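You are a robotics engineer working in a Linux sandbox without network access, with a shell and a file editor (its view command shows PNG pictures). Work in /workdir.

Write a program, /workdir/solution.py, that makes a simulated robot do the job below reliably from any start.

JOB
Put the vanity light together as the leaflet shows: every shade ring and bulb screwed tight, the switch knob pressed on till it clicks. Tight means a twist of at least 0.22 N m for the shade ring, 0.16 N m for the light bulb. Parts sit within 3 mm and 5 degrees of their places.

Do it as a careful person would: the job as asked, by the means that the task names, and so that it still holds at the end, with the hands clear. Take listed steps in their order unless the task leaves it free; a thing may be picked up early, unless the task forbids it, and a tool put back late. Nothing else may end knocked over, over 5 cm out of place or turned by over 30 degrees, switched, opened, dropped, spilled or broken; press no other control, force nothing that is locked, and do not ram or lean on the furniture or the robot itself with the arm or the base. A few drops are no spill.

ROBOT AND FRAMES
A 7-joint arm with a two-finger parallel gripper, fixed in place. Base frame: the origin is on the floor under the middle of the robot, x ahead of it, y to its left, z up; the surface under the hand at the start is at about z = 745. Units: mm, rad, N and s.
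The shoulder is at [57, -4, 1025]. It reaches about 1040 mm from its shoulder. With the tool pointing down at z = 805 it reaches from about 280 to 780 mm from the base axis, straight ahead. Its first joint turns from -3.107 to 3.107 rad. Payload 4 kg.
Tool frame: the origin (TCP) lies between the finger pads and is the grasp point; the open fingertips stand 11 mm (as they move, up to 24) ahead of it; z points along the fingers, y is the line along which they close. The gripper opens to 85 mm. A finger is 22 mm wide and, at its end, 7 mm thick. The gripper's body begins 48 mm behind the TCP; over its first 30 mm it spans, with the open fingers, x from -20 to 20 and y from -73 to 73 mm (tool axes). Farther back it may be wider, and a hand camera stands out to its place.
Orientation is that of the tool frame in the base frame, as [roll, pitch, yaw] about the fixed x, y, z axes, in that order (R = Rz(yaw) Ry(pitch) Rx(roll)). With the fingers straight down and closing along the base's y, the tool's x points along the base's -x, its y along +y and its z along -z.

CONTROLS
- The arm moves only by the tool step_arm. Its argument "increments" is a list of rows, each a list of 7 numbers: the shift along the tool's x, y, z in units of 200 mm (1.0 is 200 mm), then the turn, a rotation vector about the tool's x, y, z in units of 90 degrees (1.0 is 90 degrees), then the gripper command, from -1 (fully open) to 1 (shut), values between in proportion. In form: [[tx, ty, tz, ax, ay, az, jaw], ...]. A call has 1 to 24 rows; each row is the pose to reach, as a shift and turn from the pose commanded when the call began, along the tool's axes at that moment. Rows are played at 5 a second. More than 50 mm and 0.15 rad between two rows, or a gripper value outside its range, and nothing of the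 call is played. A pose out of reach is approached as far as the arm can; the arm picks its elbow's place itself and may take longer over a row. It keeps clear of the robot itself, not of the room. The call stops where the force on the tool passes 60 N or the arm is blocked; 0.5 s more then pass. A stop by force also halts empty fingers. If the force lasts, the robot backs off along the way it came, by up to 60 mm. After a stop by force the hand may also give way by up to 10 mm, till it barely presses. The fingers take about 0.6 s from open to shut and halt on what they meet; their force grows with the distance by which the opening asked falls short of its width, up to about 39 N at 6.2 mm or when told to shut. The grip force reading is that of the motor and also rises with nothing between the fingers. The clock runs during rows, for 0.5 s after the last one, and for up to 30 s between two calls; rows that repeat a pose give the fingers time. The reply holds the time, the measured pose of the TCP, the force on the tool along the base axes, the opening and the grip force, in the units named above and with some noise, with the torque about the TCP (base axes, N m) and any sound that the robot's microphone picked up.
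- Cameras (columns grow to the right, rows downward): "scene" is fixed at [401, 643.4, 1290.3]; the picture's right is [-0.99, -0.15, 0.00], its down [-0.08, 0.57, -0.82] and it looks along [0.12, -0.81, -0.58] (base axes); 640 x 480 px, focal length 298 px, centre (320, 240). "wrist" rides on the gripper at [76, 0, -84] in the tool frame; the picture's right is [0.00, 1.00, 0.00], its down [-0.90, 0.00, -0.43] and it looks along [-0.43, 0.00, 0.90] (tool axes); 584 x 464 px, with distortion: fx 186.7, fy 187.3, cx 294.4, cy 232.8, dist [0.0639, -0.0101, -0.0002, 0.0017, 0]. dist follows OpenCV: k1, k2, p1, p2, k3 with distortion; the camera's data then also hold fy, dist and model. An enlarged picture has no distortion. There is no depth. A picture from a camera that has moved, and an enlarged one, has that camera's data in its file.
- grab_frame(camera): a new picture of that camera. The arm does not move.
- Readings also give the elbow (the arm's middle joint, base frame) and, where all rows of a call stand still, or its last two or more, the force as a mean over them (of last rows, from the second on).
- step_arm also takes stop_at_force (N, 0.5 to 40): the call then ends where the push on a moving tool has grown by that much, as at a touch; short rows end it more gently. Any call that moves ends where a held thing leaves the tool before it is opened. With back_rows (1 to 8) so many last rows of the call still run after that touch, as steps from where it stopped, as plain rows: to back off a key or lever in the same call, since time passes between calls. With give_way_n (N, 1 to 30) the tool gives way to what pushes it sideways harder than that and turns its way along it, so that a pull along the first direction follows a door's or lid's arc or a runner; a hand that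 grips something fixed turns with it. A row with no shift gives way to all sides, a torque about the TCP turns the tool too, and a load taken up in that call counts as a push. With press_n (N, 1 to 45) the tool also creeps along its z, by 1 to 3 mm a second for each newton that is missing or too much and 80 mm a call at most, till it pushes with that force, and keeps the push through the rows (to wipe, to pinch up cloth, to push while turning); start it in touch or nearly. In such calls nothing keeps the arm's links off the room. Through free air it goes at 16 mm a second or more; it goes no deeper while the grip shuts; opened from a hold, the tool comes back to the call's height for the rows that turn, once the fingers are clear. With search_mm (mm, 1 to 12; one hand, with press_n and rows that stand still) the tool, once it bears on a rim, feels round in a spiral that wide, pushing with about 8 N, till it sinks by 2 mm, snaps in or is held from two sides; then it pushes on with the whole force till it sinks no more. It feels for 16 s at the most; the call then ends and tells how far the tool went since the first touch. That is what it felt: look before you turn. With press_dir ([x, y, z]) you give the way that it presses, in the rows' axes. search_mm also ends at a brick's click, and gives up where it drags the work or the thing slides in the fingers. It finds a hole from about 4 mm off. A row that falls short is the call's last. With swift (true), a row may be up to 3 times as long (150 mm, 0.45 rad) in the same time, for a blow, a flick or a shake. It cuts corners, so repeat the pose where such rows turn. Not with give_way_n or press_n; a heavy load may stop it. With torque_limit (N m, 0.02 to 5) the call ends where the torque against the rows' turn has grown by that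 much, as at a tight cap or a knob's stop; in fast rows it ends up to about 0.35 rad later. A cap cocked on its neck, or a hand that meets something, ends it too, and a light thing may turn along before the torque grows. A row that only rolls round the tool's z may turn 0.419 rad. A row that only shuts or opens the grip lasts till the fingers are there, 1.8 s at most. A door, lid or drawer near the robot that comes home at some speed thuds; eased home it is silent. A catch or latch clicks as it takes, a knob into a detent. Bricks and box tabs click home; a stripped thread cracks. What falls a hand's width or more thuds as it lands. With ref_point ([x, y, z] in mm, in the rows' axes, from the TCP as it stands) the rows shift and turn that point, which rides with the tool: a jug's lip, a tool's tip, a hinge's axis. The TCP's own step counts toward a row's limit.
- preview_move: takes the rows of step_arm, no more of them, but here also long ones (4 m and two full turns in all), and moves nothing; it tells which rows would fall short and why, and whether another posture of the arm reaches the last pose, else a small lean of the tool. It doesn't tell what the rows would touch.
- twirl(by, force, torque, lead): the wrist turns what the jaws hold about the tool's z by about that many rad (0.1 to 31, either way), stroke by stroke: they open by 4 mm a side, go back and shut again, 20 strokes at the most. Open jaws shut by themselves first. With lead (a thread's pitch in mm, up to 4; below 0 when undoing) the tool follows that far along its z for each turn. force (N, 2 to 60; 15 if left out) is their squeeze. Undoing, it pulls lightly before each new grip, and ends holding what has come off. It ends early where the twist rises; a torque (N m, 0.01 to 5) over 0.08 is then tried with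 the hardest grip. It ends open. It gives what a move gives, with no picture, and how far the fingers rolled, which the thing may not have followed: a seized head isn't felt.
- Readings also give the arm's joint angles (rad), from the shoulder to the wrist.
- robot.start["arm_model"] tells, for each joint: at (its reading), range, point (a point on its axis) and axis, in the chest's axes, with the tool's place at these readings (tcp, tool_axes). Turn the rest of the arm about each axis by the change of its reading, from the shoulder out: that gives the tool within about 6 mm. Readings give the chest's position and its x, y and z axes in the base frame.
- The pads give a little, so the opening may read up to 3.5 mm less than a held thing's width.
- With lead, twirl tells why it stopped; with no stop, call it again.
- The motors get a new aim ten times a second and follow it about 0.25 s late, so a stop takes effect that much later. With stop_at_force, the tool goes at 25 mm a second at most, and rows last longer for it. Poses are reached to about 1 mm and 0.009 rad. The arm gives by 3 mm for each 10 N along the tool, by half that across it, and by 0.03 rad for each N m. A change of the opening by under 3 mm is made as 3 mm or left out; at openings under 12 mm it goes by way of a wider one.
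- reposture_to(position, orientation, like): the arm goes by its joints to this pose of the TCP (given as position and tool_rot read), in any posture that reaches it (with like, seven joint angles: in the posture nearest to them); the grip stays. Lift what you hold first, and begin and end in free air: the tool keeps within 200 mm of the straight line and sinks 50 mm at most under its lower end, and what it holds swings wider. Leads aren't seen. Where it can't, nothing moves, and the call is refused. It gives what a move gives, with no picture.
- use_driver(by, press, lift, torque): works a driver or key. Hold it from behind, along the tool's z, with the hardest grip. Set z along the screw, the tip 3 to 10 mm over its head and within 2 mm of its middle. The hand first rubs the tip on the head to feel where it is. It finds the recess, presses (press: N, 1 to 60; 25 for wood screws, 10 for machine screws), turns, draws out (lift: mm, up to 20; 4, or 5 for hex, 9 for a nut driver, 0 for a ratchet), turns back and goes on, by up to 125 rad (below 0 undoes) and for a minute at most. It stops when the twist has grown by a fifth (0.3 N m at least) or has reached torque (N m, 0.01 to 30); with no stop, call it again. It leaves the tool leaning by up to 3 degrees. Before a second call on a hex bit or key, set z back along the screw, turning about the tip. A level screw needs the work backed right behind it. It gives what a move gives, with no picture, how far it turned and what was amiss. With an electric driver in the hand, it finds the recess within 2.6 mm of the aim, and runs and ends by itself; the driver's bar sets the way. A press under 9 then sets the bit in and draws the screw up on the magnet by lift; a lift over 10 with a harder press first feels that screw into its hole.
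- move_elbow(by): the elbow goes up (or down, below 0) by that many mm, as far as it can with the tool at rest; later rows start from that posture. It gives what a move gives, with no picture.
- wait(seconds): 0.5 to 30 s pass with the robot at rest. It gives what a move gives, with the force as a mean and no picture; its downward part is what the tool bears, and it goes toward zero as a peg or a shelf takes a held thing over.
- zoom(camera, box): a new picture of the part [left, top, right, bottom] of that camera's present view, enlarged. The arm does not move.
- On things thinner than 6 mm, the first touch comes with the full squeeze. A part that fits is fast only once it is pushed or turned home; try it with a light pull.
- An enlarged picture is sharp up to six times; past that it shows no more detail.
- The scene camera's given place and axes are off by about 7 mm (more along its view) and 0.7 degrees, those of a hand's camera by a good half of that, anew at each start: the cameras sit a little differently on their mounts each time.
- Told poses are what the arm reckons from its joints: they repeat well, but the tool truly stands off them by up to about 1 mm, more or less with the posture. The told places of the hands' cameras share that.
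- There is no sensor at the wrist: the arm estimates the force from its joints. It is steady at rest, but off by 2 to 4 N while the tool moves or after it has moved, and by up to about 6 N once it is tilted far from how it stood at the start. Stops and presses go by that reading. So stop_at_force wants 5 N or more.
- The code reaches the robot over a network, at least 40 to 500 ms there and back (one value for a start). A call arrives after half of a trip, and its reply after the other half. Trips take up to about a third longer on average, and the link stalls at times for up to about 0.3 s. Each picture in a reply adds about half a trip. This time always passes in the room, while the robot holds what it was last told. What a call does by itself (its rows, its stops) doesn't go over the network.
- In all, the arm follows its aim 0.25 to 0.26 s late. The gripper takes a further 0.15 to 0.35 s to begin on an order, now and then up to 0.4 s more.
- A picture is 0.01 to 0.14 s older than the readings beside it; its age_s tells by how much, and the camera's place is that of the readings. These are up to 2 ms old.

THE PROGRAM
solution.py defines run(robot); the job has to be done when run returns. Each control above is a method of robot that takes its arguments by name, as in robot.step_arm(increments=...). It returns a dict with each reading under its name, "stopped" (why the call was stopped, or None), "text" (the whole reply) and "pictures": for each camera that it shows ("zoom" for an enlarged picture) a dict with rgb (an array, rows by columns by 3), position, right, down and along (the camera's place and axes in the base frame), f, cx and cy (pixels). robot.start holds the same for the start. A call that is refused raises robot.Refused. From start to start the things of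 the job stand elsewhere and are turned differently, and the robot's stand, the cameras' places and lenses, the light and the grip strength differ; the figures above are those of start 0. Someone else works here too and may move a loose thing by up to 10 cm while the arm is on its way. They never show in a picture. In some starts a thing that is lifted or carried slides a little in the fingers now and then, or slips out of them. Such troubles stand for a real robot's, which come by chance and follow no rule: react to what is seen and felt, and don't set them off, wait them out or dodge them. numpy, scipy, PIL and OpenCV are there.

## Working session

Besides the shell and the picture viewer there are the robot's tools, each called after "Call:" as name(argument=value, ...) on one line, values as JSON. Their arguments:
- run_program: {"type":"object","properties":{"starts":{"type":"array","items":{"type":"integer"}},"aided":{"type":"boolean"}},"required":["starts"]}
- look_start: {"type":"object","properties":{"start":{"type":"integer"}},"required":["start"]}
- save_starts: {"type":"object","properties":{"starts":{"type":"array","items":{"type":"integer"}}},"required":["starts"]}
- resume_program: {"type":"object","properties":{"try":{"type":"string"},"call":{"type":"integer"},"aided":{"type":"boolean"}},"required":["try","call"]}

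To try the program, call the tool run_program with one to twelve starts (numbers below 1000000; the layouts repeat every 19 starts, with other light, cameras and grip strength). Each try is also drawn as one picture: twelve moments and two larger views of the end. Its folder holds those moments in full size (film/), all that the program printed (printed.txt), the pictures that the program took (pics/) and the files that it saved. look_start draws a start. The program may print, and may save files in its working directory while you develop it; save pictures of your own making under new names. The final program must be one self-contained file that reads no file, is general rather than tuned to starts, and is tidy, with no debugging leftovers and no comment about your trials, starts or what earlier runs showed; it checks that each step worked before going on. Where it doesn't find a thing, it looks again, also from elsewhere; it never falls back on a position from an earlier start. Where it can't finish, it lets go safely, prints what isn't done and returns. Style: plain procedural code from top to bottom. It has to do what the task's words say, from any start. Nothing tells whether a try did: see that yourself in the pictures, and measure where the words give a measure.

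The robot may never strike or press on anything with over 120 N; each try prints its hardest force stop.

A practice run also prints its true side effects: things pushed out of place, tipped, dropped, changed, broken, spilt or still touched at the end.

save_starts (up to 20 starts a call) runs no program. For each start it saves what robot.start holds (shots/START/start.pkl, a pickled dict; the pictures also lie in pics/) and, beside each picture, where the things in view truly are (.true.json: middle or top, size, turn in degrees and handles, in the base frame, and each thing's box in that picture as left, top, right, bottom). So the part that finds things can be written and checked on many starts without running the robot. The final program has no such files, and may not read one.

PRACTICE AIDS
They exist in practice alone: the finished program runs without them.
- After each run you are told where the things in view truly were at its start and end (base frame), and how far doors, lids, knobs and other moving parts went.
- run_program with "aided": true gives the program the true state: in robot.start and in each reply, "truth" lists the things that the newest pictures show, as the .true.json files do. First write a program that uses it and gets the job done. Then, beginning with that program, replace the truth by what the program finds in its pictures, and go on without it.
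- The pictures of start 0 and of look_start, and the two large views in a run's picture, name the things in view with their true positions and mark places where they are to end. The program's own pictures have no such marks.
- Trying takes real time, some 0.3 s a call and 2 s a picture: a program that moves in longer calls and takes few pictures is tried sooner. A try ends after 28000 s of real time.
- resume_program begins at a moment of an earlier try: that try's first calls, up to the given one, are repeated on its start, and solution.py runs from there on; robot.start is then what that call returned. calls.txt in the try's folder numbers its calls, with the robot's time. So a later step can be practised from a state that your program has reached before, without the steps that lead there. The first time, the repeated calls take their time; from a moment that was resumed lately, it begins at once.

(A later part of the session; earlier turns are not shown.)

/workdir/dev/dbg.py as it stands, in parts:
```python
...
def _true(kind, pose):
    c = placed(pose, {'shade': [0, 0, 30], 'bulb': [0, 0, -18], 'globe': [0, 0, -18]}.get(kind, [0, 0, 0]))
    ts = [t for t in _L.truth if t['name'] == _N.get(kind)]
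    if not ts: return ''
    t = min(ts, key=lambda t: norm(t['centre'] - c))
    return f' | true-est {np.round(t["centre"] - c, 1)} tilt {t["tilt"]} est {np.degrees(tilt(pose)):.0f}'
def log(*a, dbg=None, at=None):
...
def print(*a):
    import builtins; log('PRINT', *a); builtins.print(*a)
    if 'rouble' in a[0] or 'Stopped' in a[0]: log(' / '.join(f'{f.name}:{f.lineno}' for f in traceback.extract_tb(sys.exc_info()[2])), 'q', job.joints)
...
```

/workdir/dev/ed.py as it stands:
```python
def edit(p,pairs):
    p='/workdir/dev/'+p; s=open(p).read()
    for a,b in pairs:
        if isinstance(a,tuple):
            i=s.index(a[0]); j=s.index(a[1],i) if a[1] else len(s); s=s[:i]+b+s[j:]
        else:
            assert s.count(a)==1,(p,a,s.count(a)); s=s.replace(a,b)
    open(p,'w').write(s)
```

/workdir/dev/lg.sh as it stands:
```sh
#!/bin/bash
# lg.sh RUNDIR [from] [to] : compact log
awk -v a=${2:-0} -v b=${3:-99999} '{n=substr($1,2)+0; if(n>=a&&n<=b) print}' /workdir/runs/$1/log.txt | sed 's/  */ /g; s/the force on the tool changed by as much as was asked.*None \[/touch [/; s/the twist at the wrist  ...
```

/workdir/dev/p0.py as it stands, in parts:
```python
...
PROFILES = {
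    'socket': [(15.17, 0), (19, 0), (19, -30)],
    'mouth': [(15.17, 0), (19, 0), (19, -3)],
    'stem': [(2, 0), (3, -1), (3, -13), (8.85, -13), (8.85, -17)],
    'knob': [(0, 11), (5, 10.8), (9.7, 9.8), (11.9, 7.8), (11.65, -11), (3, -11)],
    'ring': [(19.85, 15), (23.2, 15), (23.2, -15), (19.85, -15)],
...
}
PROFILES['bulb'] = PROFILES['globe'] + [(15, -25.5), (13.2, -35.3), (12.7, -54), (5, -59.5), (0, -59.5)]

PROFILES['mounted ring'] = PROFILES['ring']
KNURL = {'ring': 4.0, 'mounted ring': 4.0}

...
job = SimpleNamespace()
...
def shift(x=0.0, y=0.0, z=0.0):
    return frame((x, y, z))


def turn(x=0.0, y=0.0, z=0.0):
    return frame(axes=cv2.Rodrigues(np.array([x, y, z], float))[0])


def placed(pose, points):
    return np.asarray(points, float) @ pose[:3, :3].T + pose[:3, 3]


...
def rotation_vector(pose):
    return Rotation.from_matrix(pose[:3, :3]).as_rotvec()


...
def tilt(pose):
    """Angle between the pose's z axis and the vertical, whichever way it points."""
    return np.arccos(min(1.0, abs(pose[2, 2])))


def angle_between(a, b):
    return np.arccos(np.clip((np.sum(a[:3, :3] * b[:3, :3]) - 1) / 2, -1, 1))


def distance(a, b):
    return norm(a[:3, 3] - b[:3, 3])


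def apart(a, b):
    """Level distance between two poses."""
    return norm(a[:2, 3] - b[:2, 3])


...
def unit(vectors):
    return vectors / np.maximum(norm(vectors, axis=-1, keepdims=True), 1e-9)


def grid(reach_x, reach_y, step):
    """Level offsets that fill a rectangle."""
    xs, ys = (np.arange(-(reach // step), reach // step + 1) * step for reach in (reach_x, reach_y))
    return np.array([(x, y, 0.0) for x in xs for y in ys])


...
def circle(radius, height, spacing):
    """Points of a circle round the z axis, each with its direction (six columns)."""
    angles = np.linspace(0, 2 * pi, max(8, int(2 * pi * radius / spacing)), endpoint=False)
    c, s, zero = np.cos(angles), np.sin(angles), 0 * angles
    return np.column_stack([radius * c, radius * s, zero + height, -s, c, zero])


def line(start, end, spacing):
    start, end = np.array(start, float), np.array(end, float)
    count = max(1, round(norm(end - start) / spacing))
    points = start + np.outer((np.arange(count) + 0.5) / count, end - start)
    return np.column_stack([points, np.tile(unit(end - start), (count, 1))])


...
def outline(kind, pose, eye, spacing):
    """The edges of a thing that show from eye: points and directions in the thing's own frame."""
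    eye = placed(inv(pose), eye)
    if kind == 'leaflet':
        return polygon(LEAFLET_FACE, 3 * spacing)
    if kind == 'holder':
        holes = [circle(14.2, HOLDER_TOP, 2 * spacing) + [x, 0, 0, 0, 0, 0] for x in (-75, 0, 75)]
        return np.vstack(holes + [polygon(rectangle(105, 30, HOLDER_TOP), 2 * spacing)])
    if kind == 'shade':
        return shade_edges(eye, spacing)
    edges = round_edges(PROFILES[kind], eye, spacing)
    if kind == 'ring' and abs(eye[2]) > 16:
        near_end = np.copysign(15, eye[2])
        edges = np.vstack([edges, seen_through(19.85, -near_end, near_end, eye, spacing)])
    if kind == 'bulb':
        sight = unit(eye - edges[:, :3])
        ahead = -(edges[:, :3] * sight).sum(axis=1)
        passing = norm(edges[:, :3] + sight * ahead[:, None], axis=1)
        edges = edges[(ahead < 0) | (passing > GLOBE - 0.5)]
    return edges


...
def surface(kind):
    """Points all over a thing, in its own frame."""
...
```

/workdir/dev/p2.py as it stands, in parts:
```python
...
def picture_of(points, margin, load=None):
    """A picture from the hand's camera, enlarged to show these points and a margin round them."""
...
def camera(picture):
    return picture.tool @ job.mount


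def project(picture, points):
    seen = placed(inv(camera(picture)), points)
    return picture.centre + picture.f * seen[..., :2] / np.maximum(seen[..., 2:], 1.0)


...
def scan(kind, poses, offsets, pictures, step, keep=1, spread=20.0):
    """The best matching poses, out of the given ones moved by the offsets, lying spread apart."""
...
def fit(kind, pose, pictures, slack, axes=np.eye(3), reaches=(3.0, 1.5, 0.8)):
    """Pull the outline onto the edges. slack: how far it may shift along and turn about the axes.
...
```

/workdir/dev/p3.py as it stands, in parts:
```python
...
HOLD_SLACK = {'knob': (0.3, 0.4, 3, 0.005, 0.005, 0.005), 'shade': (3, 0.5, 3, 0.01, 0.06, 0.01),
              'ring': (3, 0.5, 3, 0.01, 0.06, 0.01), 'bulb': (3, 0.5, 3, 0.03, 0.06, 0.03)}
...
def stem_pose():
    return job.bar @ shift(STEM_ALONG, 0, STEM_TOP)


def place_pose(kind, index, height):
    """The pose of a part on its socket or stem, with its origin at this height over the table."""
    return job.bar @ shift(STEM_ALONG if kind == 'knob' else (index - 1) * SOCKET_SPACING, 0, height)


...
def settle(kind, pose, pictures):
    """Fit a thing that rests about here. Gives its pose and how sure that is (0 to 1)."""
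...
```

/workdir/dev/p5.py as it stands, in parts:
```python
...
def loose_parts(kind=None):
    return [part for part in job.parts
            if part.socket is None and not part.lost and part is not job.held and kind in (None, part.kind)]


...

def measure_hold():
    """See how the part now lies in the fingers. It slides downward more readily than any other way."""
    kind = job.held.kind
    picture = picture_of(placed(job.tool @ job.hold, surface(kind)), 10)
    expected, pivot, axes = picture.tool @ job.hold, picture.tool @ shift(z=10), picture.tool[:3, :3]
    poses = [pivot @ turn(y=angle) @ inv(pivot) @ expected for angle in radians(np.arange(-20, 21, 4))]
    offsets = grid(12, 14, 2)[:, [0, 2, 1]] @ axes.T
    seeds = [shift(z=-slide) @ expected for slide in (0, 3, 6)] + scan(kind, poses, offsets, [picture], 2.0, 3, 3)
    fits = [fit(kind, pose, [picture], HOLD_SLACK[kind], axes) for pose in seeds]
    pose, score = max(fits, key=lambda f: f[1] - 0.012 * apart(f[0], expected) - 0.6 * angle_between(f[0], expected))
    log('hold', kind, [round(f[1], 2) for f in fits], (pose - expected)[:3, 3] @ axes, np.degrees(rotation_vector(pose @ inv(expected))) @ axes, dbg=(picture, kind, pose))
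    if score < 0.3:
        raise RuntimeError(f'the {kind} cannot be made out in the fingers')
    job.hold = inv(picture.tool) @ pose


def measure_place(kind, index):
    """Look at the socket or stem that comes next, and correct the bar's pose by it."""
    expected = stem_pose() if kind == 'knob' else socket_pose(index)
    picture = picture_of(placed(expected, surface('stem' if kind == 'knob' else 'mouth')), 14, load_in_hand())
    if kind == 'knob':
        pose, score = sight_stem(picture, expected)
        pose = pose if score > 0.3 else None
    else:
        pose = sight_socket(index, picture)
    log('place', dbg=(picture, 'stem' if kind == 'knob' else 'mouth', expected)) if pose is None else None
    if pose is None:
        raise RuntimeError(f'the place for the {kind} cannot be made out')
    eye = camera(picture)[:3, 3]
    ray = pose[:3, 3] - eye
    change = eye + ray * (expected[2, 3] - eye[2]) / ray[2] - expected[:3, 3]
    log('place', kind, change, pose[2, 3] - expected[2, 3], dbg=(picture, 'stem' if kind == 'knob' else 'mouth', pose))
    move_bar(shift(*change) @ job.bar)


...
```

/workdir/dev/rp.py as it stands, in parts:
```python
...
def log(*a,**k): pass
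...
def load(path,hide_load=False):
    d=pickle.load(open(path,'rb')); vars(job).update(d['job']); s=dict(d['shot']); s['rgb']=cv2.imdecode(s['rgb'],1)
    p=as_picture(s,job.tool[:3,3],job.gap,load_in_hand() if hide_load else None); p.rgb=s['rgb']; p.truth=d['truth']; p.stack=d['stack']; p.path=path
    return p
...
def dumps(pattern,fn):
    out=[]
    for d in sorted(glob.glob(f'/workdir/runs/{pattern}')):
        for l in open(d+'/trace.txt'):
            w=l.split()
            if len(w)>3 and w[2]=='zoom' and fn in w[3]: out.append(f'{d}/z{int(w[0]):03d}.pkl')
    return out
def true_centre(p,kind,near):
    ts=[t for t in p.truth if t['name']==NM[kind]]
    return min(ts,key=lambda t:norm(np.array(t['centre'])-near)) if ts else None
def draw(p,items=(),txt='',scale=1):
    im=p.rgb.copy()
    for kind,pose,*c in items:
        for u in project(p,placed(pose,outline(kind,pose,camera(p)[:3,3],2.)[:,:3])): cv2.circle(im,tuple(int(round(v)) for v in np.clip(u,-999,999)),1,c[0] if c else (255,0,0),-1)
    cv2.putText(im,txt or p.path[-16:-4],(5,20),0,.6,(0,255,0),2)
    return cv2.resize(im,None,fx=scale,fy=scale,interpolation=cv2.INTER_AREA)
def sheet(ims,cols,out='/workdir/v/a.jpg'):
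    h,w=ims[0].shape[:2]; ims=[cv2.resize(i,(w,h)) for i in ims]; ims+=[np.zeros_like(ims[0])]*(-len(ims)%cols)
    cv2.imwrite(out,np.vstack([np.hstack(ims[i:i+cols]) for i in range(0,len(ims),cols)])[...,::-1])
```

```bash
cd /workdir; for d in runs/022*; do s=${d##*start}; grep -E "plan bulb|hold bulb|put on bulb" $d/log.txt | sed 's/  */ /g; s/ [0-9]*s\] / /; s/\[[0-9]* put on bulb/ P/; s/plan bulb.*hold/plan/; s/true-est//; s/hold bulb//' | awk -v s=$s '{ if ($0 ~ /^ P/) { n++; if (n<3) printf "%s", $0 } else { if (n>2) printf " x%d", n; n=0; if ($0 ~ /plan/) printf "\n%s %s", s, $0; else printf " %s", $0 } } END {print ""}' | grep -v "^$" | cut -c1-330; done 2>&1 | head -90
```

```text
44 [349 plan [ 0. 59. 0.] 6.0 [360  [0.7, 0.54, 0.17, 0.66, 0.66, 0.58] [ 0.41 -0.04 -0.13] [-0.07 0.36 0.12] |  [ 1. -0.2 0.9] tilt 1 est 0 P [-0.01 -0.1 0.07]
44 [392 plan [ 0. 59. 0.] 6.0 [403  [0.62, 0.52, 0.14, 0.5, 0.47, 0.56] [-0.27 0.15 -0.11] [ 0.05 0.38 -0.07] |  [ 0.2 -0.5 0.1] tilt 0 est 0 P [-0.08 -0.6 0.1 ]
44 [435 plan [-15. 59. 8.] 14.5 [446  [0.71, 0.68, 0.21, 0.7, 0.67, 0.46] [ 0.21 -0.01 0.51] [-0.12 1.59 0.3 ] |  [-0. 0.5 0.3] tilt 1 est 2 P [ 0.76 -0.99 0.3 ]
45 [102 plan [ 0. 59. 0.] 14.5
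45 [120 plan [-3. 78. 4.] 19.0
46 [89 plan [ 0. 78. 0.] 20.7
48 [375 plan [0. 0. 0.] 6.0 [385  [0.86, 0.69, 0.53, 0.75, 0.67, 0.86] [-0.2 0.25 0.61] [-0.07 -0.34 -0. ] |  [ 0.6 -0.5 -0.3] tilt 0 est 1 P [0.24 0.12 0.09]
48 [417 plan [ 0. 49. 0.] 6.0 [427  [0.59, 0.46, 0.38, 0.59, 0.54, 0.6] [ 0.77 -0.28 -0.45] [ 0.01 1.21 -0.02] |  [0.3 0.5 0.6] tilt 2 est 1 P [ 0.18 -0.54 -0.18]
48 [459 plan [ 0. -39. 0.] 14.5 [470  [0.91, 0.91, 0.89, 0.87, 0.85, 0.85] [ 0.13 -1.03 0.63] [-0.25 0.02 -0.2 ] |  [0.5 0.1 0.3] tilt 1 est 0 P [-0.13 0. 0.24]
49 [319 plan [0. 0. 0.] 6.0 [329  [0.81, 0.8, 0.48, 0.77, 0.61, 0.43] [ 0.26 -0.26 1.12] [-1.02 -0.31 -0. ] |  [-0.3 -0.2 0.3] tilt 1 est 1 P [-0.12 0.2 0.03]
49 [361 plan [ 0. 39. 0.] 6.0 [371  [0.78, 0.56, 0.39, 0.78, 0.76, 0.72] [ 0.19 -0.63 0.27] [-0.04 -0.48 0.05] |  [ 1. -0.5 0.1] tilt 1 est 1 P [0.17 0.21 0.26]
49 [403 plan [ 0. 69. 0.] 6.0 [414  [0.54, 0.37, 0.24, 0.52, 0.55, 0.4] [0.44 0.14 0.23] [ 0.06 -0.08 -0.15] |  [-0.3 0.4 0.2] tilt 1 est 0
49 [430 plan [ 0. 49. 0.] 6.0 [440  [0.69, 0.47, 0.22, 0.71, 0.61, 0.5] [-0.42 -0.48 0.13] [ 0.07 3.18 -0.09] |  [ 0.5 -0.2 -0.4] tilt 3 est 3 P [0.32 0.16 0.38]
50 [344 plan [0. 0. 0.] 6.0 [354  [0.74, 0.61, 0.4, 0.4, 0.49, 0.63] [0.23 0.42 0.18] [ 0.27 -0.29 0. ] |  [0.7 0.3 0.6] tilt 0 est 0 P [0.23 0.37 0.27]
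50 [386 plan [ 0. 49. 0.] 6.0 [397  [0.64, 0.5, 0.4, 0.71, 0.53, 0.42] [0.21 0.38 0.95] [-0.44 3.5 0.53] |  [-0.1 0.9 -0.1] tilt 2 est 3 P [0.26 0.06 0.26]
50 [429 plan [ 0. 79. 0.] 14.5
50 [452 plan [ 0. 59. 0.] 6.0 [463  [0.67, 0.31, 0.29, 0.51, 0.64, 0.39] [ 0.38 0.75 -0.16] [-0.09 0.3 0.16] |  [ 0. -0.2 0.5] tilt 0 est 0 P [-0.39 0.76 0.37]
51 [376 plan [ 0. 49. 0.] 6.0 [386  [0.65, 0.49, 0.39, 0.66, 0.56, 0.55] [1.12 0.6 0.65] [ 0.21 -0.76 -0.25] |  [0.5 0.5 0.3] tilt 3 est 1 P [-0.15 -0.79 -0.08]
51 [418 plan [ 0. 39. 0.] 6.0 [428  [0.4, 0.21, 0.22, 0.27, 0.37, 0.62] [ 0.93 0.27 -2.34] [-2.41 -9.26 1.64] |  [ 0.5 -2.3 0.2] tilt 5 est 10 P [-0.01 -0.01 11.53] P [ 0.99 0.39 11.33] x5 [450  [0.6, 0.62, 0.46, 0.75, 0.69, 0.7] [-1.25 -0.2 0.92] [-1.16 7.68 0.93] |  [ 0. -1.3 0. ] tilt 9 est 8 P [-0.24 0.53 0.1 ]
51 [482 plan [ 0. -29. 0.] 6.0 [493  [0.74, 0.76, 0.76, 0.78, 0.87, 0.79] [-1.01 0.08 1.73] [-0.01 -8.21 -0.01] |  [4. 0.5 1.2] tilt 6 est 8 P [ 0.07 -0.08 10.96] P [ 1.77 0.22 11.16] x5 [515  [0.93, 0.83, 0.83, 0.83, 0.77, 0.8] [ 0.29 0.02 -0.57] [0. 0.09 0. ] |  [4.3 0.5 0.8] tilt 13 est 0 P [ 0.03 0.23 11.09] P [ 1.83 0.03 11
51 [600 plan [ 0. 49. 0.] 14.5
52 [380 plan [0. 0. 0.] 6.0 [390  [0.83, 0.82, 0.58, 0.73, 0.36, 0.53] [0.86 0.21 0.3 ] [-0.46 -0.28 0. ] |  [ 0.4 -1. -0.1] tilt 1 est 1 P [-0.16 0.12 -0.05]
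52 [428 plan [-14. 69. 10.] 6.0 [439  [0.65, 0.4, 0.18, 0.49, 0.38, 0.26] [ 0.69 -0.48 -2.58] [ 0.49 -0.09 -1.33] |  [-0.2 0.6 -0.1] tilt 2 est 2
52 [455 plan [ 0. 69. 0.] 6.0 [467  [0.65, 0.67, 0.21, 0.42, 0.48, 0.32] [ 0.87 -0.43 0.05] [ 0.18 -1.16 -0.44] |  [0.2 0.2 0.2] tilt 0 est 1 P [-0.04 -1.26 0.27]
52 [499 plan [ 0. 79. 0.] 6.0 [510  [0.51, 0.39, 0.25, 0.52, 0.39, 0.21] [ 0.56 -0.1 -0.66] [-0.11 -2.55 0.51] |  [0.8 0.1 0.8] tilt 3 est 2 P [ 0.49 -0.38 -0.19]
53 [90 plan [-15. 59. 8.] 14.5
53 [335 plan [0. 0. 0.] 6.0 [345  [0.71, 0.67, 0.62, 0.64, 0.67, 0.53] [-0.31 -0.31 1.02] [-0.44 -0.19 0.01] |  [-0.3 -0.9 0.2] tilt 1 est 1 P [-0.05 -0.02 -0.25]
53 [377 plan [ 0. 39. 0.] 6.0 [388  [0.72, 0.45, 0.15, 0.53, 0.59, 0.3] [-0.15 0.05 -0.42] [ 3.14 -2.63 -2.44] |  [ 0.6 -0.8 -0.2] tilt 4 est 5 P [ 0.06 -0.07 -0.26]
53 [420 plan [15. 49. -7.] 6.0 [431  [0.64, 0.72, 0.52, 0.71, 0.7, 0.55] [1.81 0.06 1.24] [-0.29 1.32 0.3 ] |  [-1.1 -0.4 -0.1] tilt 3 est 1 P [ 0.27 -0.71 -0.16]
54 [91 plan [ 0. 79. 0.] 14.5
54 [331 plan [ 0. 49. 0.] 6.0 [342  [0.71, 0.56, 0.29, 0.64, 0.49, 0.68] [0.35 0.07 0.15] [ 0.05 0.17 -0.09] |  [ 0.5 0.2 -0.3] tilt 3 est 0 P [-0.15 -0.3 0.02]
54 [374 plan [ 0. 69. 0.] 6.0 [387  [0.66, 0.58, 0.29, 0.61, 0.68, 0.45] [0.92 0.21 0.16] [ 0.13 -0.71 -0.31] |  [ 0.7 -0.1 -0.5] tilt 0 est 1 P [-0.19 0.05 -0.14]
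54 [419 plan [-3. 78. 4.] 19.0
54 [442 plan [ 0. 59. 0.] 6.0 [453  [0.69, 0.53, 0.18, 0.63, 0.48, 0.34] [-0.02 0.24 0.06] [ 0.15 0.12 -0.25] |  [ 0.5 -0.6 -0. ] tilt 1 est 0 P [-0.39 -0.18 0.13]
```

```bash
cd /workdir/dev; cat > y5.py <<'EOF'
exec(open('/workdir/dev/rp.py').read())
fs=[f'/workdir/runs/022_start{r}/d{c}_hold_bulb.jpg' for r,c in ((51,428),(51,450),(54,342),(51,386),(53,388),(52,510))]
ims=[cv2.imread(f)[...,::-1] for f in fs]
sheet(ims,3)
EOF
python3 y5.py
```

```text
(no output)
```

View /workdir/v/a.jpg

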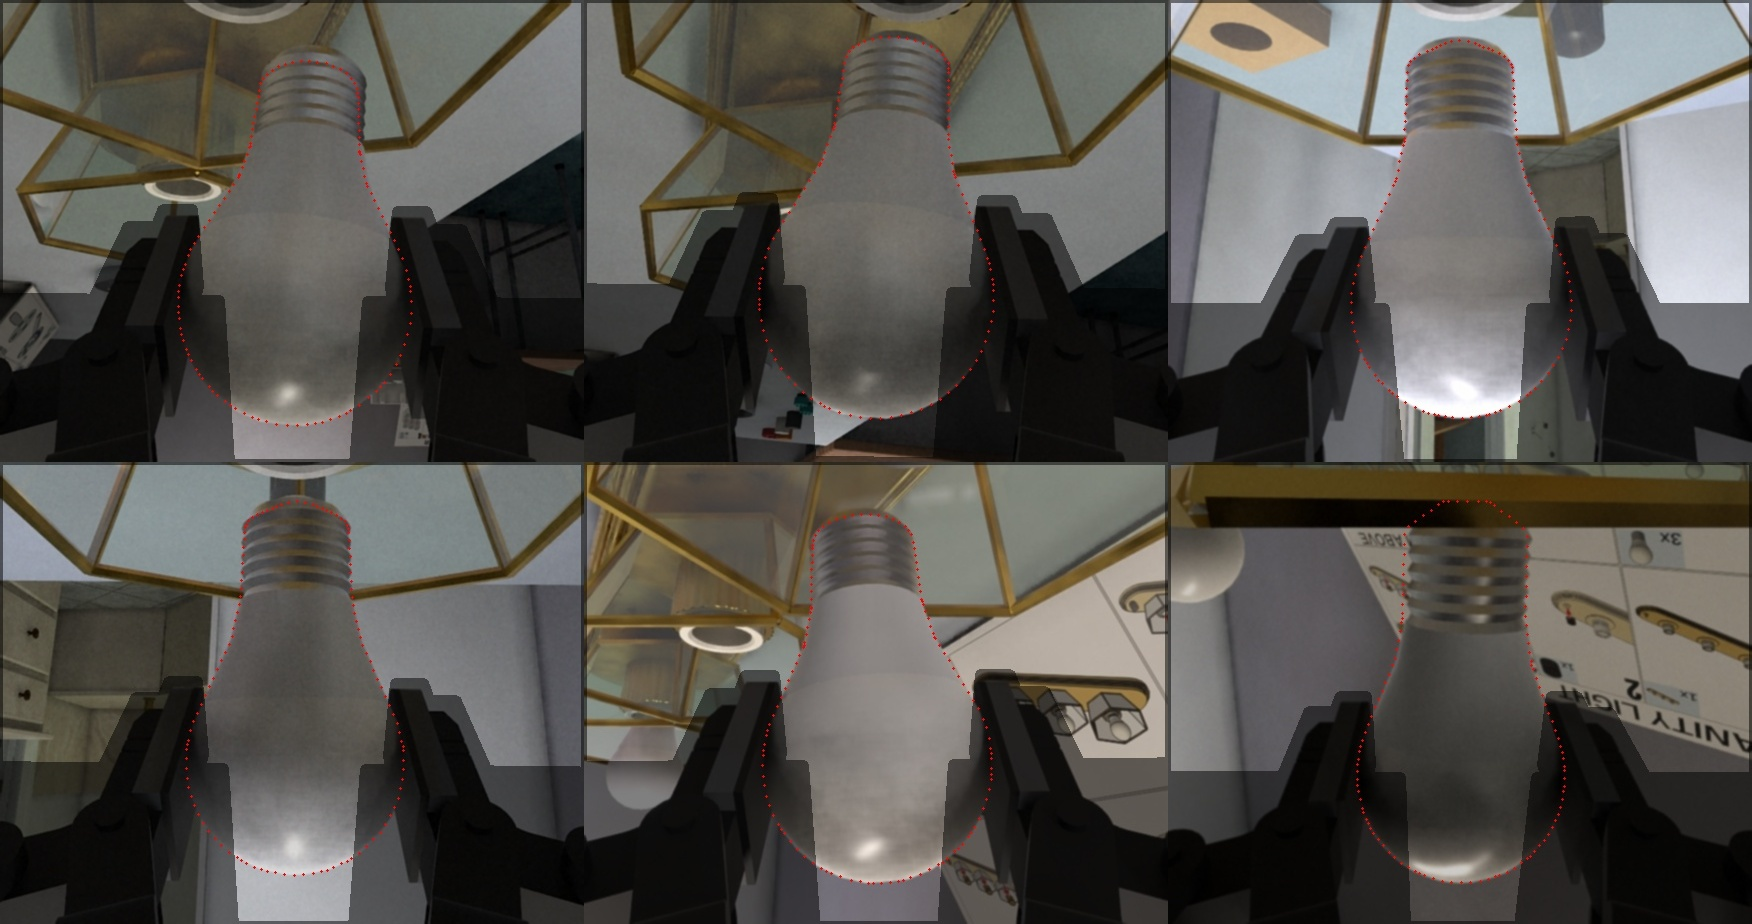

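```bash
cd /workdir; bash dev/lg.sh 022_start51 410 428; bash dev/lg.sh 022_start53 370 388; sed -n '/^420 /,/^428 /p' runs/022_start51/trace.txt | cut -c1-250; cd dev; cat > y5.py <<'EOF'
exec(open('/workdir/dev/rp.py').read())
ims=[]
for r,c in ((51,420),(53,379),(54,333)):
    p=load(f'/workdir/runs/022_start{r}/z{c}.pkl')
    b=min(loose_parts('bulb'),key=lambda b:distance(b.pose,job.tool)); pose,s=settle('bulb',b.pose,[p])
    ims.append(draw(p,[('bulb',pose)]))
sheet(ims,3)
EOF
python3 y5.py
```

```text
[412 1142s] track [0, 1, 2]
[412 1142s] bar [0.26 0.15] 0.01 100.29
[412 1142s] bring bulb [(3.3, ([413., 54.]), 1), (4.1, ([ 415., -100.]), 1)]
[415 1146s] confirm holder 1.0 [-0.81 -0.26 -0.26]
[415 1146s] confirm bulb 0.91 [ 0.11 -0.2 -0.06] | true-est [ 0.4 -0.2 1.4] tilt 79 est 76
[415 1146s] confirm bulb 0.85 [-0.64 0.47 0.2 ] | true-est [-0.1 -1.1 -1.2] tilt 73 est 75
[415 1146s] confirm bulb 0.91 [-0. -0. 0.] | true-est [ 0.4 -0.2 1.3] tilt 79 est 76
[418 1149s] plan bulb pick [ 0.16 357.18 772.63 -0.65 -0.02 -1.54] place [ 0.19 610.55 868.13 0.68 0.05 -1.5 ] hold [ 0. 39. 0.] 6.0
[420 1156s] confirm bulb 0.96 [-0.13 -0.43 0.06] | true-est [0.3 0.2 0.9] tilt 79 est 78
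[428 1175s] hold bulb [0.4, 0.21, 0.22, 0.27, 0.37, 0.62] [ 0.93 0.27 -2.34] [-2.41 -9.26 1.64] | true-est [ 0.5 -2.3 0.2] tilt 5 est 10
[371 1184s] track [0, 1, 2]
[371 1184s] bar [ 0.07 -0.29] 0.05 100.39
[371 1184s] bring bulb [(3.5, ([ 736., -132.]), 1), (2.4, ([777., 451.]), 0)]
[374 1188s] confirm bulb 0.96 [-3.82 1.91 -1.3 ] | true-est [-0.5 -0.1 0.4] tilt 79 est 78
[377 1191s] plan bulb pick [ 0.56 841.85 773. 0.41 -0.54 0.65] place [ 0.54 646.54 868.5 -0.68 0.01 1.55] hold [ 0. 39. 0.] 6.0
[379 1196s] confirm bulb 0.93 [ 0.29 -0.05 0.16] | true-est [-0.7 -0.1 0.2] tilt 79 est 78
[388 1218s] hold bulb [0.72, 0.45, 0.15, 0.53, 0.59, 0.3] [-0.15 0.05 -0.42] [ 3.14 -2.63 -2.44] | true-est [ 0.6 -0.8 -0.2] tilt 4 est 5
420 1155.7 zoom take_picture<picture_of<pick_up<bring {'camera': 'wrist', 'box': [225, 162, 363, 272]} rows 0 p None F None T None gap None ff None q None None None
    bar [658, 120, 781] -90 0; shade [659, 121, 809] -30 0; shade [659, 280, 809] 30 0; shade [659, -39, 809] -90 0; ring [658, 120, 797] 68 0; bulb [400, -91, 762] 177 73; ring [658, 280, 797] 8 0; bulb [658, -40, 835] -79 0; ring [658, -40, 797] 16
421 1157.9 step_arm play<follow<pick_up<bring {} rows 5 p [404.3, 93.3, 819.5] F [-1.2, -1.8, 0.2] T [0.3, -0.04, 0.11] gap 56.1 ff 0.1 q [0.981, 0.733, 0.349, 1.969, 0.469, 0.866, -2.429] None None
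422 1161.8 step_arm play<feel_way<pick_up<bring {'stop_at_force': 8.0} rows 16 p [409.1, 75.3, 796.5] F [0.0, 0.5, -0.3] T [-0.11, 0.07, 0.08] gap 56.1 ff 0.1 q [0.958, 0.782, 0.37, 2.007, 0.497, 0.768, -2.442] None None
423 1165.9 step_arm play<feel_way<pick_up<bring {'stop_at_force': 8.0} rows 16 p [412.2, 56.7, 772.3] F [-1.2, 0.9, -1.9] T [-0.3, -0.11, 0.23] gap 56.1 ff 0.1 q [0.946, 0.841, 0.4, 2.042, 0.527, 0.665, -2.471] None None
424 1167.9 step_arm play<set_fingers<pick_up<bring {} rows 4 p [412.4, 57.1, 772.7] F [-1.2, 0.9, -1.9] T [-0.31, -0.11, 0.23] gap 46.5 ff 48.6 q [0.946, 0.841, 0.4, 2.042, 0.527, 0.667, -2.47] None None
425 1169.8 step_arm play<follow<pick_up<bring {} rows 6 p [412.5, 56.7, 797.2] F [-1.0, -0.2, -1.3] T [-0.11, -0.01, 0.17] gap 46.5 ff 48.8 q [0.932, 0.773, 0.38, 2.042, 0.543, 0.73, -2.456] None None
427 1175.0 step_arm play<follow<viewpoint<put_on {} rows 21 p [643.7, 118.5, 901.0] F [-1.7, -0.1, 2.6] T [-0.13, -0.53, -0.06] gap 45.9 ff 49.6 q [-0.129, 0.974, -0.044, 0.988, -0.595, 1.475, -1.059] None None
428 1175.0 zoom take_picture<picture_of<measure_hold<put_on {'camera': 'wrist', 'box': [198, 188, 387, 338]} rows 0 p None F None T None gap None ff None q None None None
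```

View /workdir/v/a.jpg

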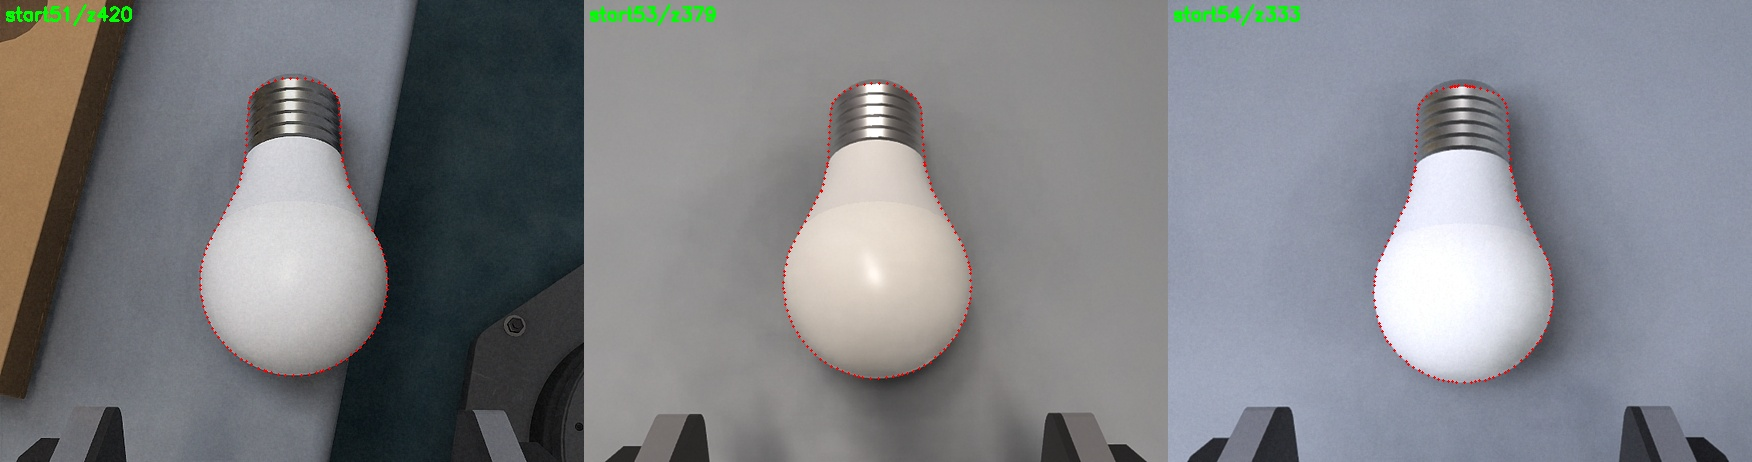

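```bash
cd /workdir/dev; cat > y5.py <<'EOF'
exec(open('/workdir/dev/rp.py').read())
ims=[]
for r,c in ((52,501),(49,405),(44,351)):
    p=load(f'/workdir/runs/022_start{r}/z{c}.pkl')
    b=min(loose_parts('bulb'),key=lambda b:distance(b.pose,job.tool)); pose,s=settle('bulb',b.pose,[p])
    e=placed(inv(pose),camera(p)[:3,3]); print(e,np.degrees(tilt(pose)))
    # rectify on the plane through the axis that faces the camera
    side=unit(np.cross([0,0,1],e)); S=14
    u,v=np.meshgrid((np.arange(560)-280)/S,-20-np.arange(620)/S)
    P=placed(pose,u[...,None]*side+v[...,None]*[0,0,1.])
    uv=project(p,P).astype(np.float32); im=cv2.remap(p.rgb,uv[...,0],uv[...,1],cv2.INTER_CUBIC)
    for z in range(-25,-64,-5): y=int((-20-z)*S); cv2.line(im,(0,y),(120,y),(255,0,0),1); cv2.line(im,(440,y),(560,y),(255,0,0),1); cv2.putText(im,str(z),(0,y),0,.5,(255,0,0))
    for rr,z in PROFILES['bulb']:
        for sg in(-1,1): cv2.circle(im,(int(280+sg*rr*S),int((-20-z)*S)),2,(0,255,0),-1)
    ims.append(im)
sheet(ims,3)
EOF
python3 y5.py
```

```text
[-188.87   -6.75  -39.47] 78.34235843933905
[-201.43   -0.84  -11.96] 77.9120345823829
[-196.1     4.67   18.76] 79.01914998934514
```

View /workdir/v/a.jpg

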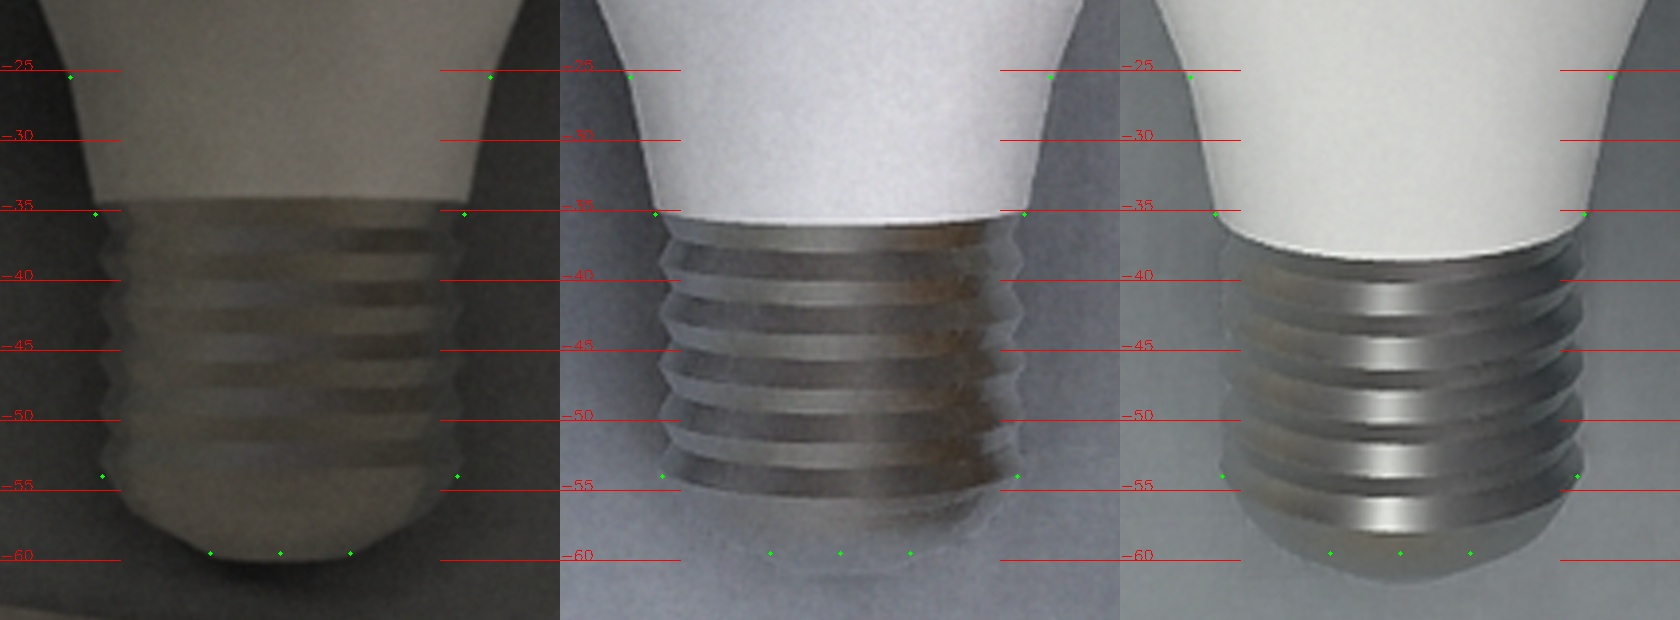

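```bash
cd /workdir/dev; cat > e_.py <<'EOF'
from ed import edit
edit('p0.py',[
("[(15, -25.5), (13.2, -35.3), (12.7, -54), (5, -59.5), (0, -59.5)]","[(15, -25.5), (13.35, -34.8), (12.7, -37), (12.7, -53.3), (11.2, -56),\n                                        (4.7, -59.4), (0, -59.4)]"),
("KNURL = {'ring': 4.0, 'mounted ring': 4.0}","KNURL = {'ring': 4.0, 'mounted ring': 4.0}"),
("""        sight = unit(eye - edges[:, :3])
""","""        collar = circle(13.35, -34.8, spacing)
        edges = np.vstack([edges, collar[collar[:, :2] @ eye[:2] > 13.35 ** 2]])
        sight = unit(eye - edges[:, :3])
"""),
])
edit('p5.py',[
(('def measure_hold():','def measure_place'),'''def fit_hold(kind, picture):
    """The held part's pose and how sure that is. It slides downward most readily, and a bulb also swivels."""
    expected, axes = picture.tool @ job.hold, picture.tool[:3, :3]
    seeds = [shift(z=-slide) @ expected for slide in (0, 3, 6)]
    seeds += scan(kind, [expected], grid(12, 14, 2)[:, [0, 2, 1]] @ axes.T, [picture], 2.0, 3, 3)
    if kind == 'bulb':
        seeds = [seed @ turn(*swivel) for seed in seeds for swivel in grid(1, 1, 1) * radians(5)]
    fits = [fit(kind, pose, [picture], HOLD_SLACK[kind], axes) for pose in seeds]
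    return max(fits, key=lambda f: f[1] - 0.02 * apart(f[0], expected) - 0.01 * distance(f[0], expected)
               - 1.0 * angle_between(f[0], expected))


def measure_hold():
    """See how the part now lies in the fingers."""
    kind = job.held.kind
    picture = picture_of(placed(job.tool @ job.hold, surface(kind)), 10)
    pose, score = fit_hold(kind, picture)
    log('hold', kind, score, (inv(picture.tool) @ pose - job.hold)[:3, 3], np.degrees(rotation_vector(inv(picture.tool) @ pose @ inv(job.hold))), dbg=(picture, kind, pose))
    if score < 0.3:
        raise RuntimeError(f'the {kind} cannot be made out in the fingers')
    job.hold = inv(picture.tool) @ pose


'''),
])
EOF
python3 e_.py; cat > y7.py <<'EOF'
exec(open('/workdir/dev/rp.py').read())
kind=sys.argv[1]; ims=[]; rows=[]
for f in dumps(sys.argv[2] if len(sys.argv)>2 else '022*','measure_hold'):
    p=load(f)
    if job.held.kind!=kind: continue
    t0=time.time(); pose,s=fit_hold(kind,p); c=placed(pose,{'shade':[0,0,30],'bulb':[0,0,-18]}.get(kind,[0,0,0])); t=true_centre(p,kind,c)
    r=(f[-16:-4],round(s,2),(inv(p.tool)@pose-job.hold)[:3,3].round(1),np.degrees(rotation_vector(inv(p.tool)@pose@inv(job.hold))).round(1),(t['centre']-c).round(1),t['tilt'],round(np.degrees(tilt(pose)),1),round(time.time()-t0,1))
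    rows.append(r)
    if kind in('bulb','knob') or abs(r[2]).max()>1.5 or abs(r[4]).max()>1.6: print(*r)
    ims.append(draw(p,[(kind,pose)],scale=.5))
print('score',np.percentile([r[1] for r in rows],[0,50,100]),'err',np.mean([r[4] for r in rows],0),np.std([r[4] for r in rows],0))
sheet(ims[:28],7)
EOF
for k in ring shade knob bulb; do python3 y7.py $k; done
```

```text
start52/z348 0.79 [ 0.8 -0.4 -1.6] [-0.1 -0.  -0. ] [ 0.1 -1.  -0.5] 0 0.3 0.1
score [0.79 0.86 0.92] err [-0.42 -0.5  -0.46] [0.52 0.49 0.66]
start45/z152 0.57 [-1.7  0.2  0. ] [-0.1 -0.6 -0.4] [-0.6 -0.7  0.3] 1 0.8 0.1
start48/z202 0.82 [-0.9 -0.5  2.8] [-0.3 -0.4  0.4] [-0.1 -0.   0.7] 0 0.4 0.1
start50/z199 0.7 [-0.   1.7  1.9] [-0.1 -0.1  0. ] [ 1.7 -0.3  0.5] 1 0.8 0.1
start51/z201 0.78 [-1.   1.7 -0.3] [-0.5 -0.3  0.1] [-0.1 -0.7  0.9] 0 0.3 0.1
start52/z134 0.73 [-0.2 -0.9  7.2] [ 0.4 -0.1  0.2] [-0.1 -0.2 -0.2] 0 0.8 0.1
start53/z122 0.74 [ 1.2 -1.5  2. ] [0.6 1.3 0.1] [-0.5 -1.1 -0.2] 1 1.1 0.1
start66/z133 0.7 [-0.1 -0.6  0.6] [ 0.1 -0.6  0. ] [-0.3 -0.5  1.9] 0 0.3 0.1
start66/z163 0.79 [ 0.4 -0.4  3.4] [-0.3 -0.4 -0. ] [ 0.1 -0.9  1.7] 1 0.8 0.1
score [0.57 0.74 0.82] err [-0.14 -0.34  0.48] [0.53 0.43 0.57]
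start44/z103 0.6 [-0.1 -0.2 -0.4] [ 0. -0.  0.] [ 0.2 -0.1  0.3] 0 0.1 0.0
start45/z062 0.69 [-0.7 -0.3  1. ] [-0. -0. -0.] [ 0.4 -0.8  1.5] 0 0.3 0.0
start46/z062 0.65 [-2.   0.1  2.3] [-0.  0. -0.] [ 1.2 -0.2  2.1] 0 0.2 0.0
start48/z063 0.63 [-0.1 -0.2 -0.1] [ 0. -0.  0.] [0.2 0.4 0.8] 1 0.3 0.0
start48/z085 0.64 [-0.1 -0.1 -0. ] [ 0. -0. -0.] [ 0.6 -0.2  0.8] 2 0.3 0.0
start49/z063 0.62 [-0.3 -0.1  0.6] [ 0. -0.  0.] [-0.1  0.4  0.3] 0 0.1 0.0
start50/z061 0.68 [-0.1 -0.1 -0.4] [-0. -0.  0.] [1.  0.3 0.8] 0 0.3 0.0
start50/z083 0.68 [-0.1 -0.   0.1] [-0. -0.  0.] [ 0.9 -0.2  0.6] 0 0.1 0.0
start51/z062 0.6 [-0.  -0.2  0.1] [-0. -0. -0.] [-0.5 -0.8  0.6] 0 0.5 0.0
start51/z084 0.79 [ 0.  -0.   0.4] [ 0. -0.  0.] [ 1.4  0.3 -3. ] 11 0.1 0.0
start52/z063 0.69 [-0.1 -0.1 -0. ] [-0. -0. -0.] [ 0.1 -0.3  0.3] 0 0.5 0.0
start53/z062 0.62 [-0.1  0.2  0. ] [-0. -0.  0.] [-0.5 -0.7 -0.3] 1 0.7 0.0
start54/z063 0.63 [-0.1 -0.1  0. ] [-0. -0. -0.] [-0.4 -0.   0.2] 0 0.3 0.0
start55/z063 0.61 [-0.1 -0.6  0.1] [ 0. -0. -0.] [-0.5 -0.3 -0.5] 0 0.4 0.0
start55/z085 0.62 [-0.1 -0.1  0. ] [ 0. -0.  0.] [ 0.1 -0.5 -0.5] 1 0.2 0.0
start66/z062 0.59 [-0.1  0.2 -0.2] [-0. -0.  0.] [ 0.  -0.5  1.6] 0 0.5 0.0
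score [0.59 0.63 0.79] err [ 0.26 -0.2   0.35] [0.6  0.39 1.11]
start44/z360 0.77 [ 0.5 -0.1 -0.2] [-0.1  0.5  0.2] [ 1.  -0.3  0.9] 1 0.4 0.7
start44/z403 0.71 [-0.3  0.1 -0.1] [-0.   0.6  0. ] [ 0.2 -0.6  0.1] 0 0.5 0.6
start44/z446 0.78 [ 0.4 -0.   0.4] [-0.1  1.2  0.3] [0.  0.4 0.4] 1 1.5 0.6
start48/z385 0.86 [-0.2  0.2  0.6] [-0.1 -0.2  0. ] [ 0.6 -0.5 -0.3] 0 0.7 0.7
start48/z427 0.67 [-0.2 -0.3  0.3] [0.  3.8 0. ] [0.3 0.2 0.3] 2 4.1 0.7
start48/z470 0.91 [ 0.1 -1.   0.6] [-0.2  0.  -0.2] [0.5 0.1 0.3] 1 0.2 0.4
start49/z329 0.75 [ 0.2 -0.3  1.2] [-0.8 -0.1  0. ] [-0.3 -0.3  0.4] 1 0.8 0.7
start49/z371 0.82 [-0.2 -0.7  0.6] [-0.1  2.   0.1] [ 0.8 -0.3  0.1] 1 1.8 0.7
start49/z414 0.68 [0.4 0.2 0.3] [ 0.1  1.6 -0.3] [0.1 0.2 0.2] 1 1.6 0.7
start49/z440 0.77 [-0.4 -0.5  0.1] [ 0.1  3.3 -0.1] [ 0.4 -0.2 -0.4] 3 3.6 0.7
start50/z354 0.8 [ 0.3  0.4 -0.1] [ 0.3 -0.1 -0. ] [0.6 0.3 0.4] 0 0.3 0.7
start50/z397 0.8 [0.1 0.4 1. ] [-0.4  3.6  0.6] [-0.1  0.9 -0.1] 2 3.6 0.7
start50/z463 0.74 [ 0.3  0.7 -0.1] [-0.1  1.   0.2] [ 0.1 -0.4  0.5] 0 0.8 0.6
start51/z386 0.68 [0.7 0.7 1. ] [ 0.3  3.9 -0.4] [ 0.5 -0.4  0.2] 3 3.9 0.6
start51/z428 0.82 [-0.6 -0.1 -1.2] [-3.7  0.4  2.8] [ 0.3 -1.2  0.3] 5 4.9 0.7
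start51/z450 0.66 [-0.4 -0.   0.3] [-0.7  4.6  0.3] [-0.1 -1.2  0. ] 9 5.0 0.7
start51/z493 0.88 [-1.1  0.1  1.8] [-4.4  0.1 -2.4] [1.1 1.4 1.5] 6 4.9 0.5
start51/z515 0.93 [ 0.3  0.  -0.6] [0. 0. 0.] [4.3 0.5 0.8] 13 0.2 0.5
start52/z390 0.84 [0.9 0.2 0.3] [-0.4 -0.2 -0. ] [ 0.4 -1.  -0.1] 1 0.8 0.8
start52/z439 0.74 [ 0.6 -0.5 -2.6] [ 0.8  0.9 -1.2] [-0.1  0.8 -0.2] 2 1.7 0.7
start52/z467 0.7 [ 0.6 -0.5  0.3] [ 0.1  0.9 -0.3] [ 0.3  0.6 -0. ] 0 0.7 0.7
start52/z510 0.56 [ 0.3 -0.3 -0.5] [-0.3 -2.4  1.5] [0.6 0.2 0.6] 3 2.5 0.7
start53/z345 0.76 [-0.5 -0.3  1.1] [-0.2 -0.1 -0. ] [-0.1 -0.9  0.4] 1 0.4 0.7
start53/z388 0.84 [-0.8  0.2  0.1] [ 3.4  0.1 -2.8] [ 0.6 -0.8 -0.2] 4 4.2 0.7
start53/z431 0.81 [ 1.  -0.2  1.9] [-0.5  3.4  0.4] [-0.9 -0.7 -0.4] 3 3.5 0.6
start54/z342 0.82 [0.  0.1 0.4] [ 0.1  3.4 -0.1] [ 0.1 -0.4 -0.4] 3 3.3 0.7
start54/z387 0.73 [0.7 0.2 0.3] [ 0.1  0.9 -0.3] [ 0.8 -0.3 -0.6] 0 0.7 0.6
start54/z453 0.72 [-0.3  0.2  0.2] [ 0.1  0.9 -0.1] [ 0.4 -0.6 -0.2] 1 0.8 0.7
score [0.56 0.77 0.93] err [ 0.44 -0.16  0.16] [0.85 0.64 0.45]
```

```bash
cd /workdir/dev; cat > y5.py <<'EOF'
exec(open('/workdir/dev/rp.py').read())
ims=[]
for r,c in ((46,62),(48,63),(51,62)):
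    p=load(f'/workdir/runs/022_start{r}/z{c:03d}.pkl')
    ims.append(draw(p,[('knob',p.tool@job.hold)]))
for f in dumps('022*48','measure_place')[:1]+dumps('022*48','pick_up')[:1]+dumps('022*44','inspect')[1:2]:
    p=load(f); k=job.parts[0]
    ims.append(draw(p,[('stem',stem_pose())] if 'measure_place' in p.stack else [('knob',k.pose if k.socket is None else place_pose('knob',0,38))]))
sheet(ims,3)
EOF
python3 y5.py
```

```text
(no output)
```

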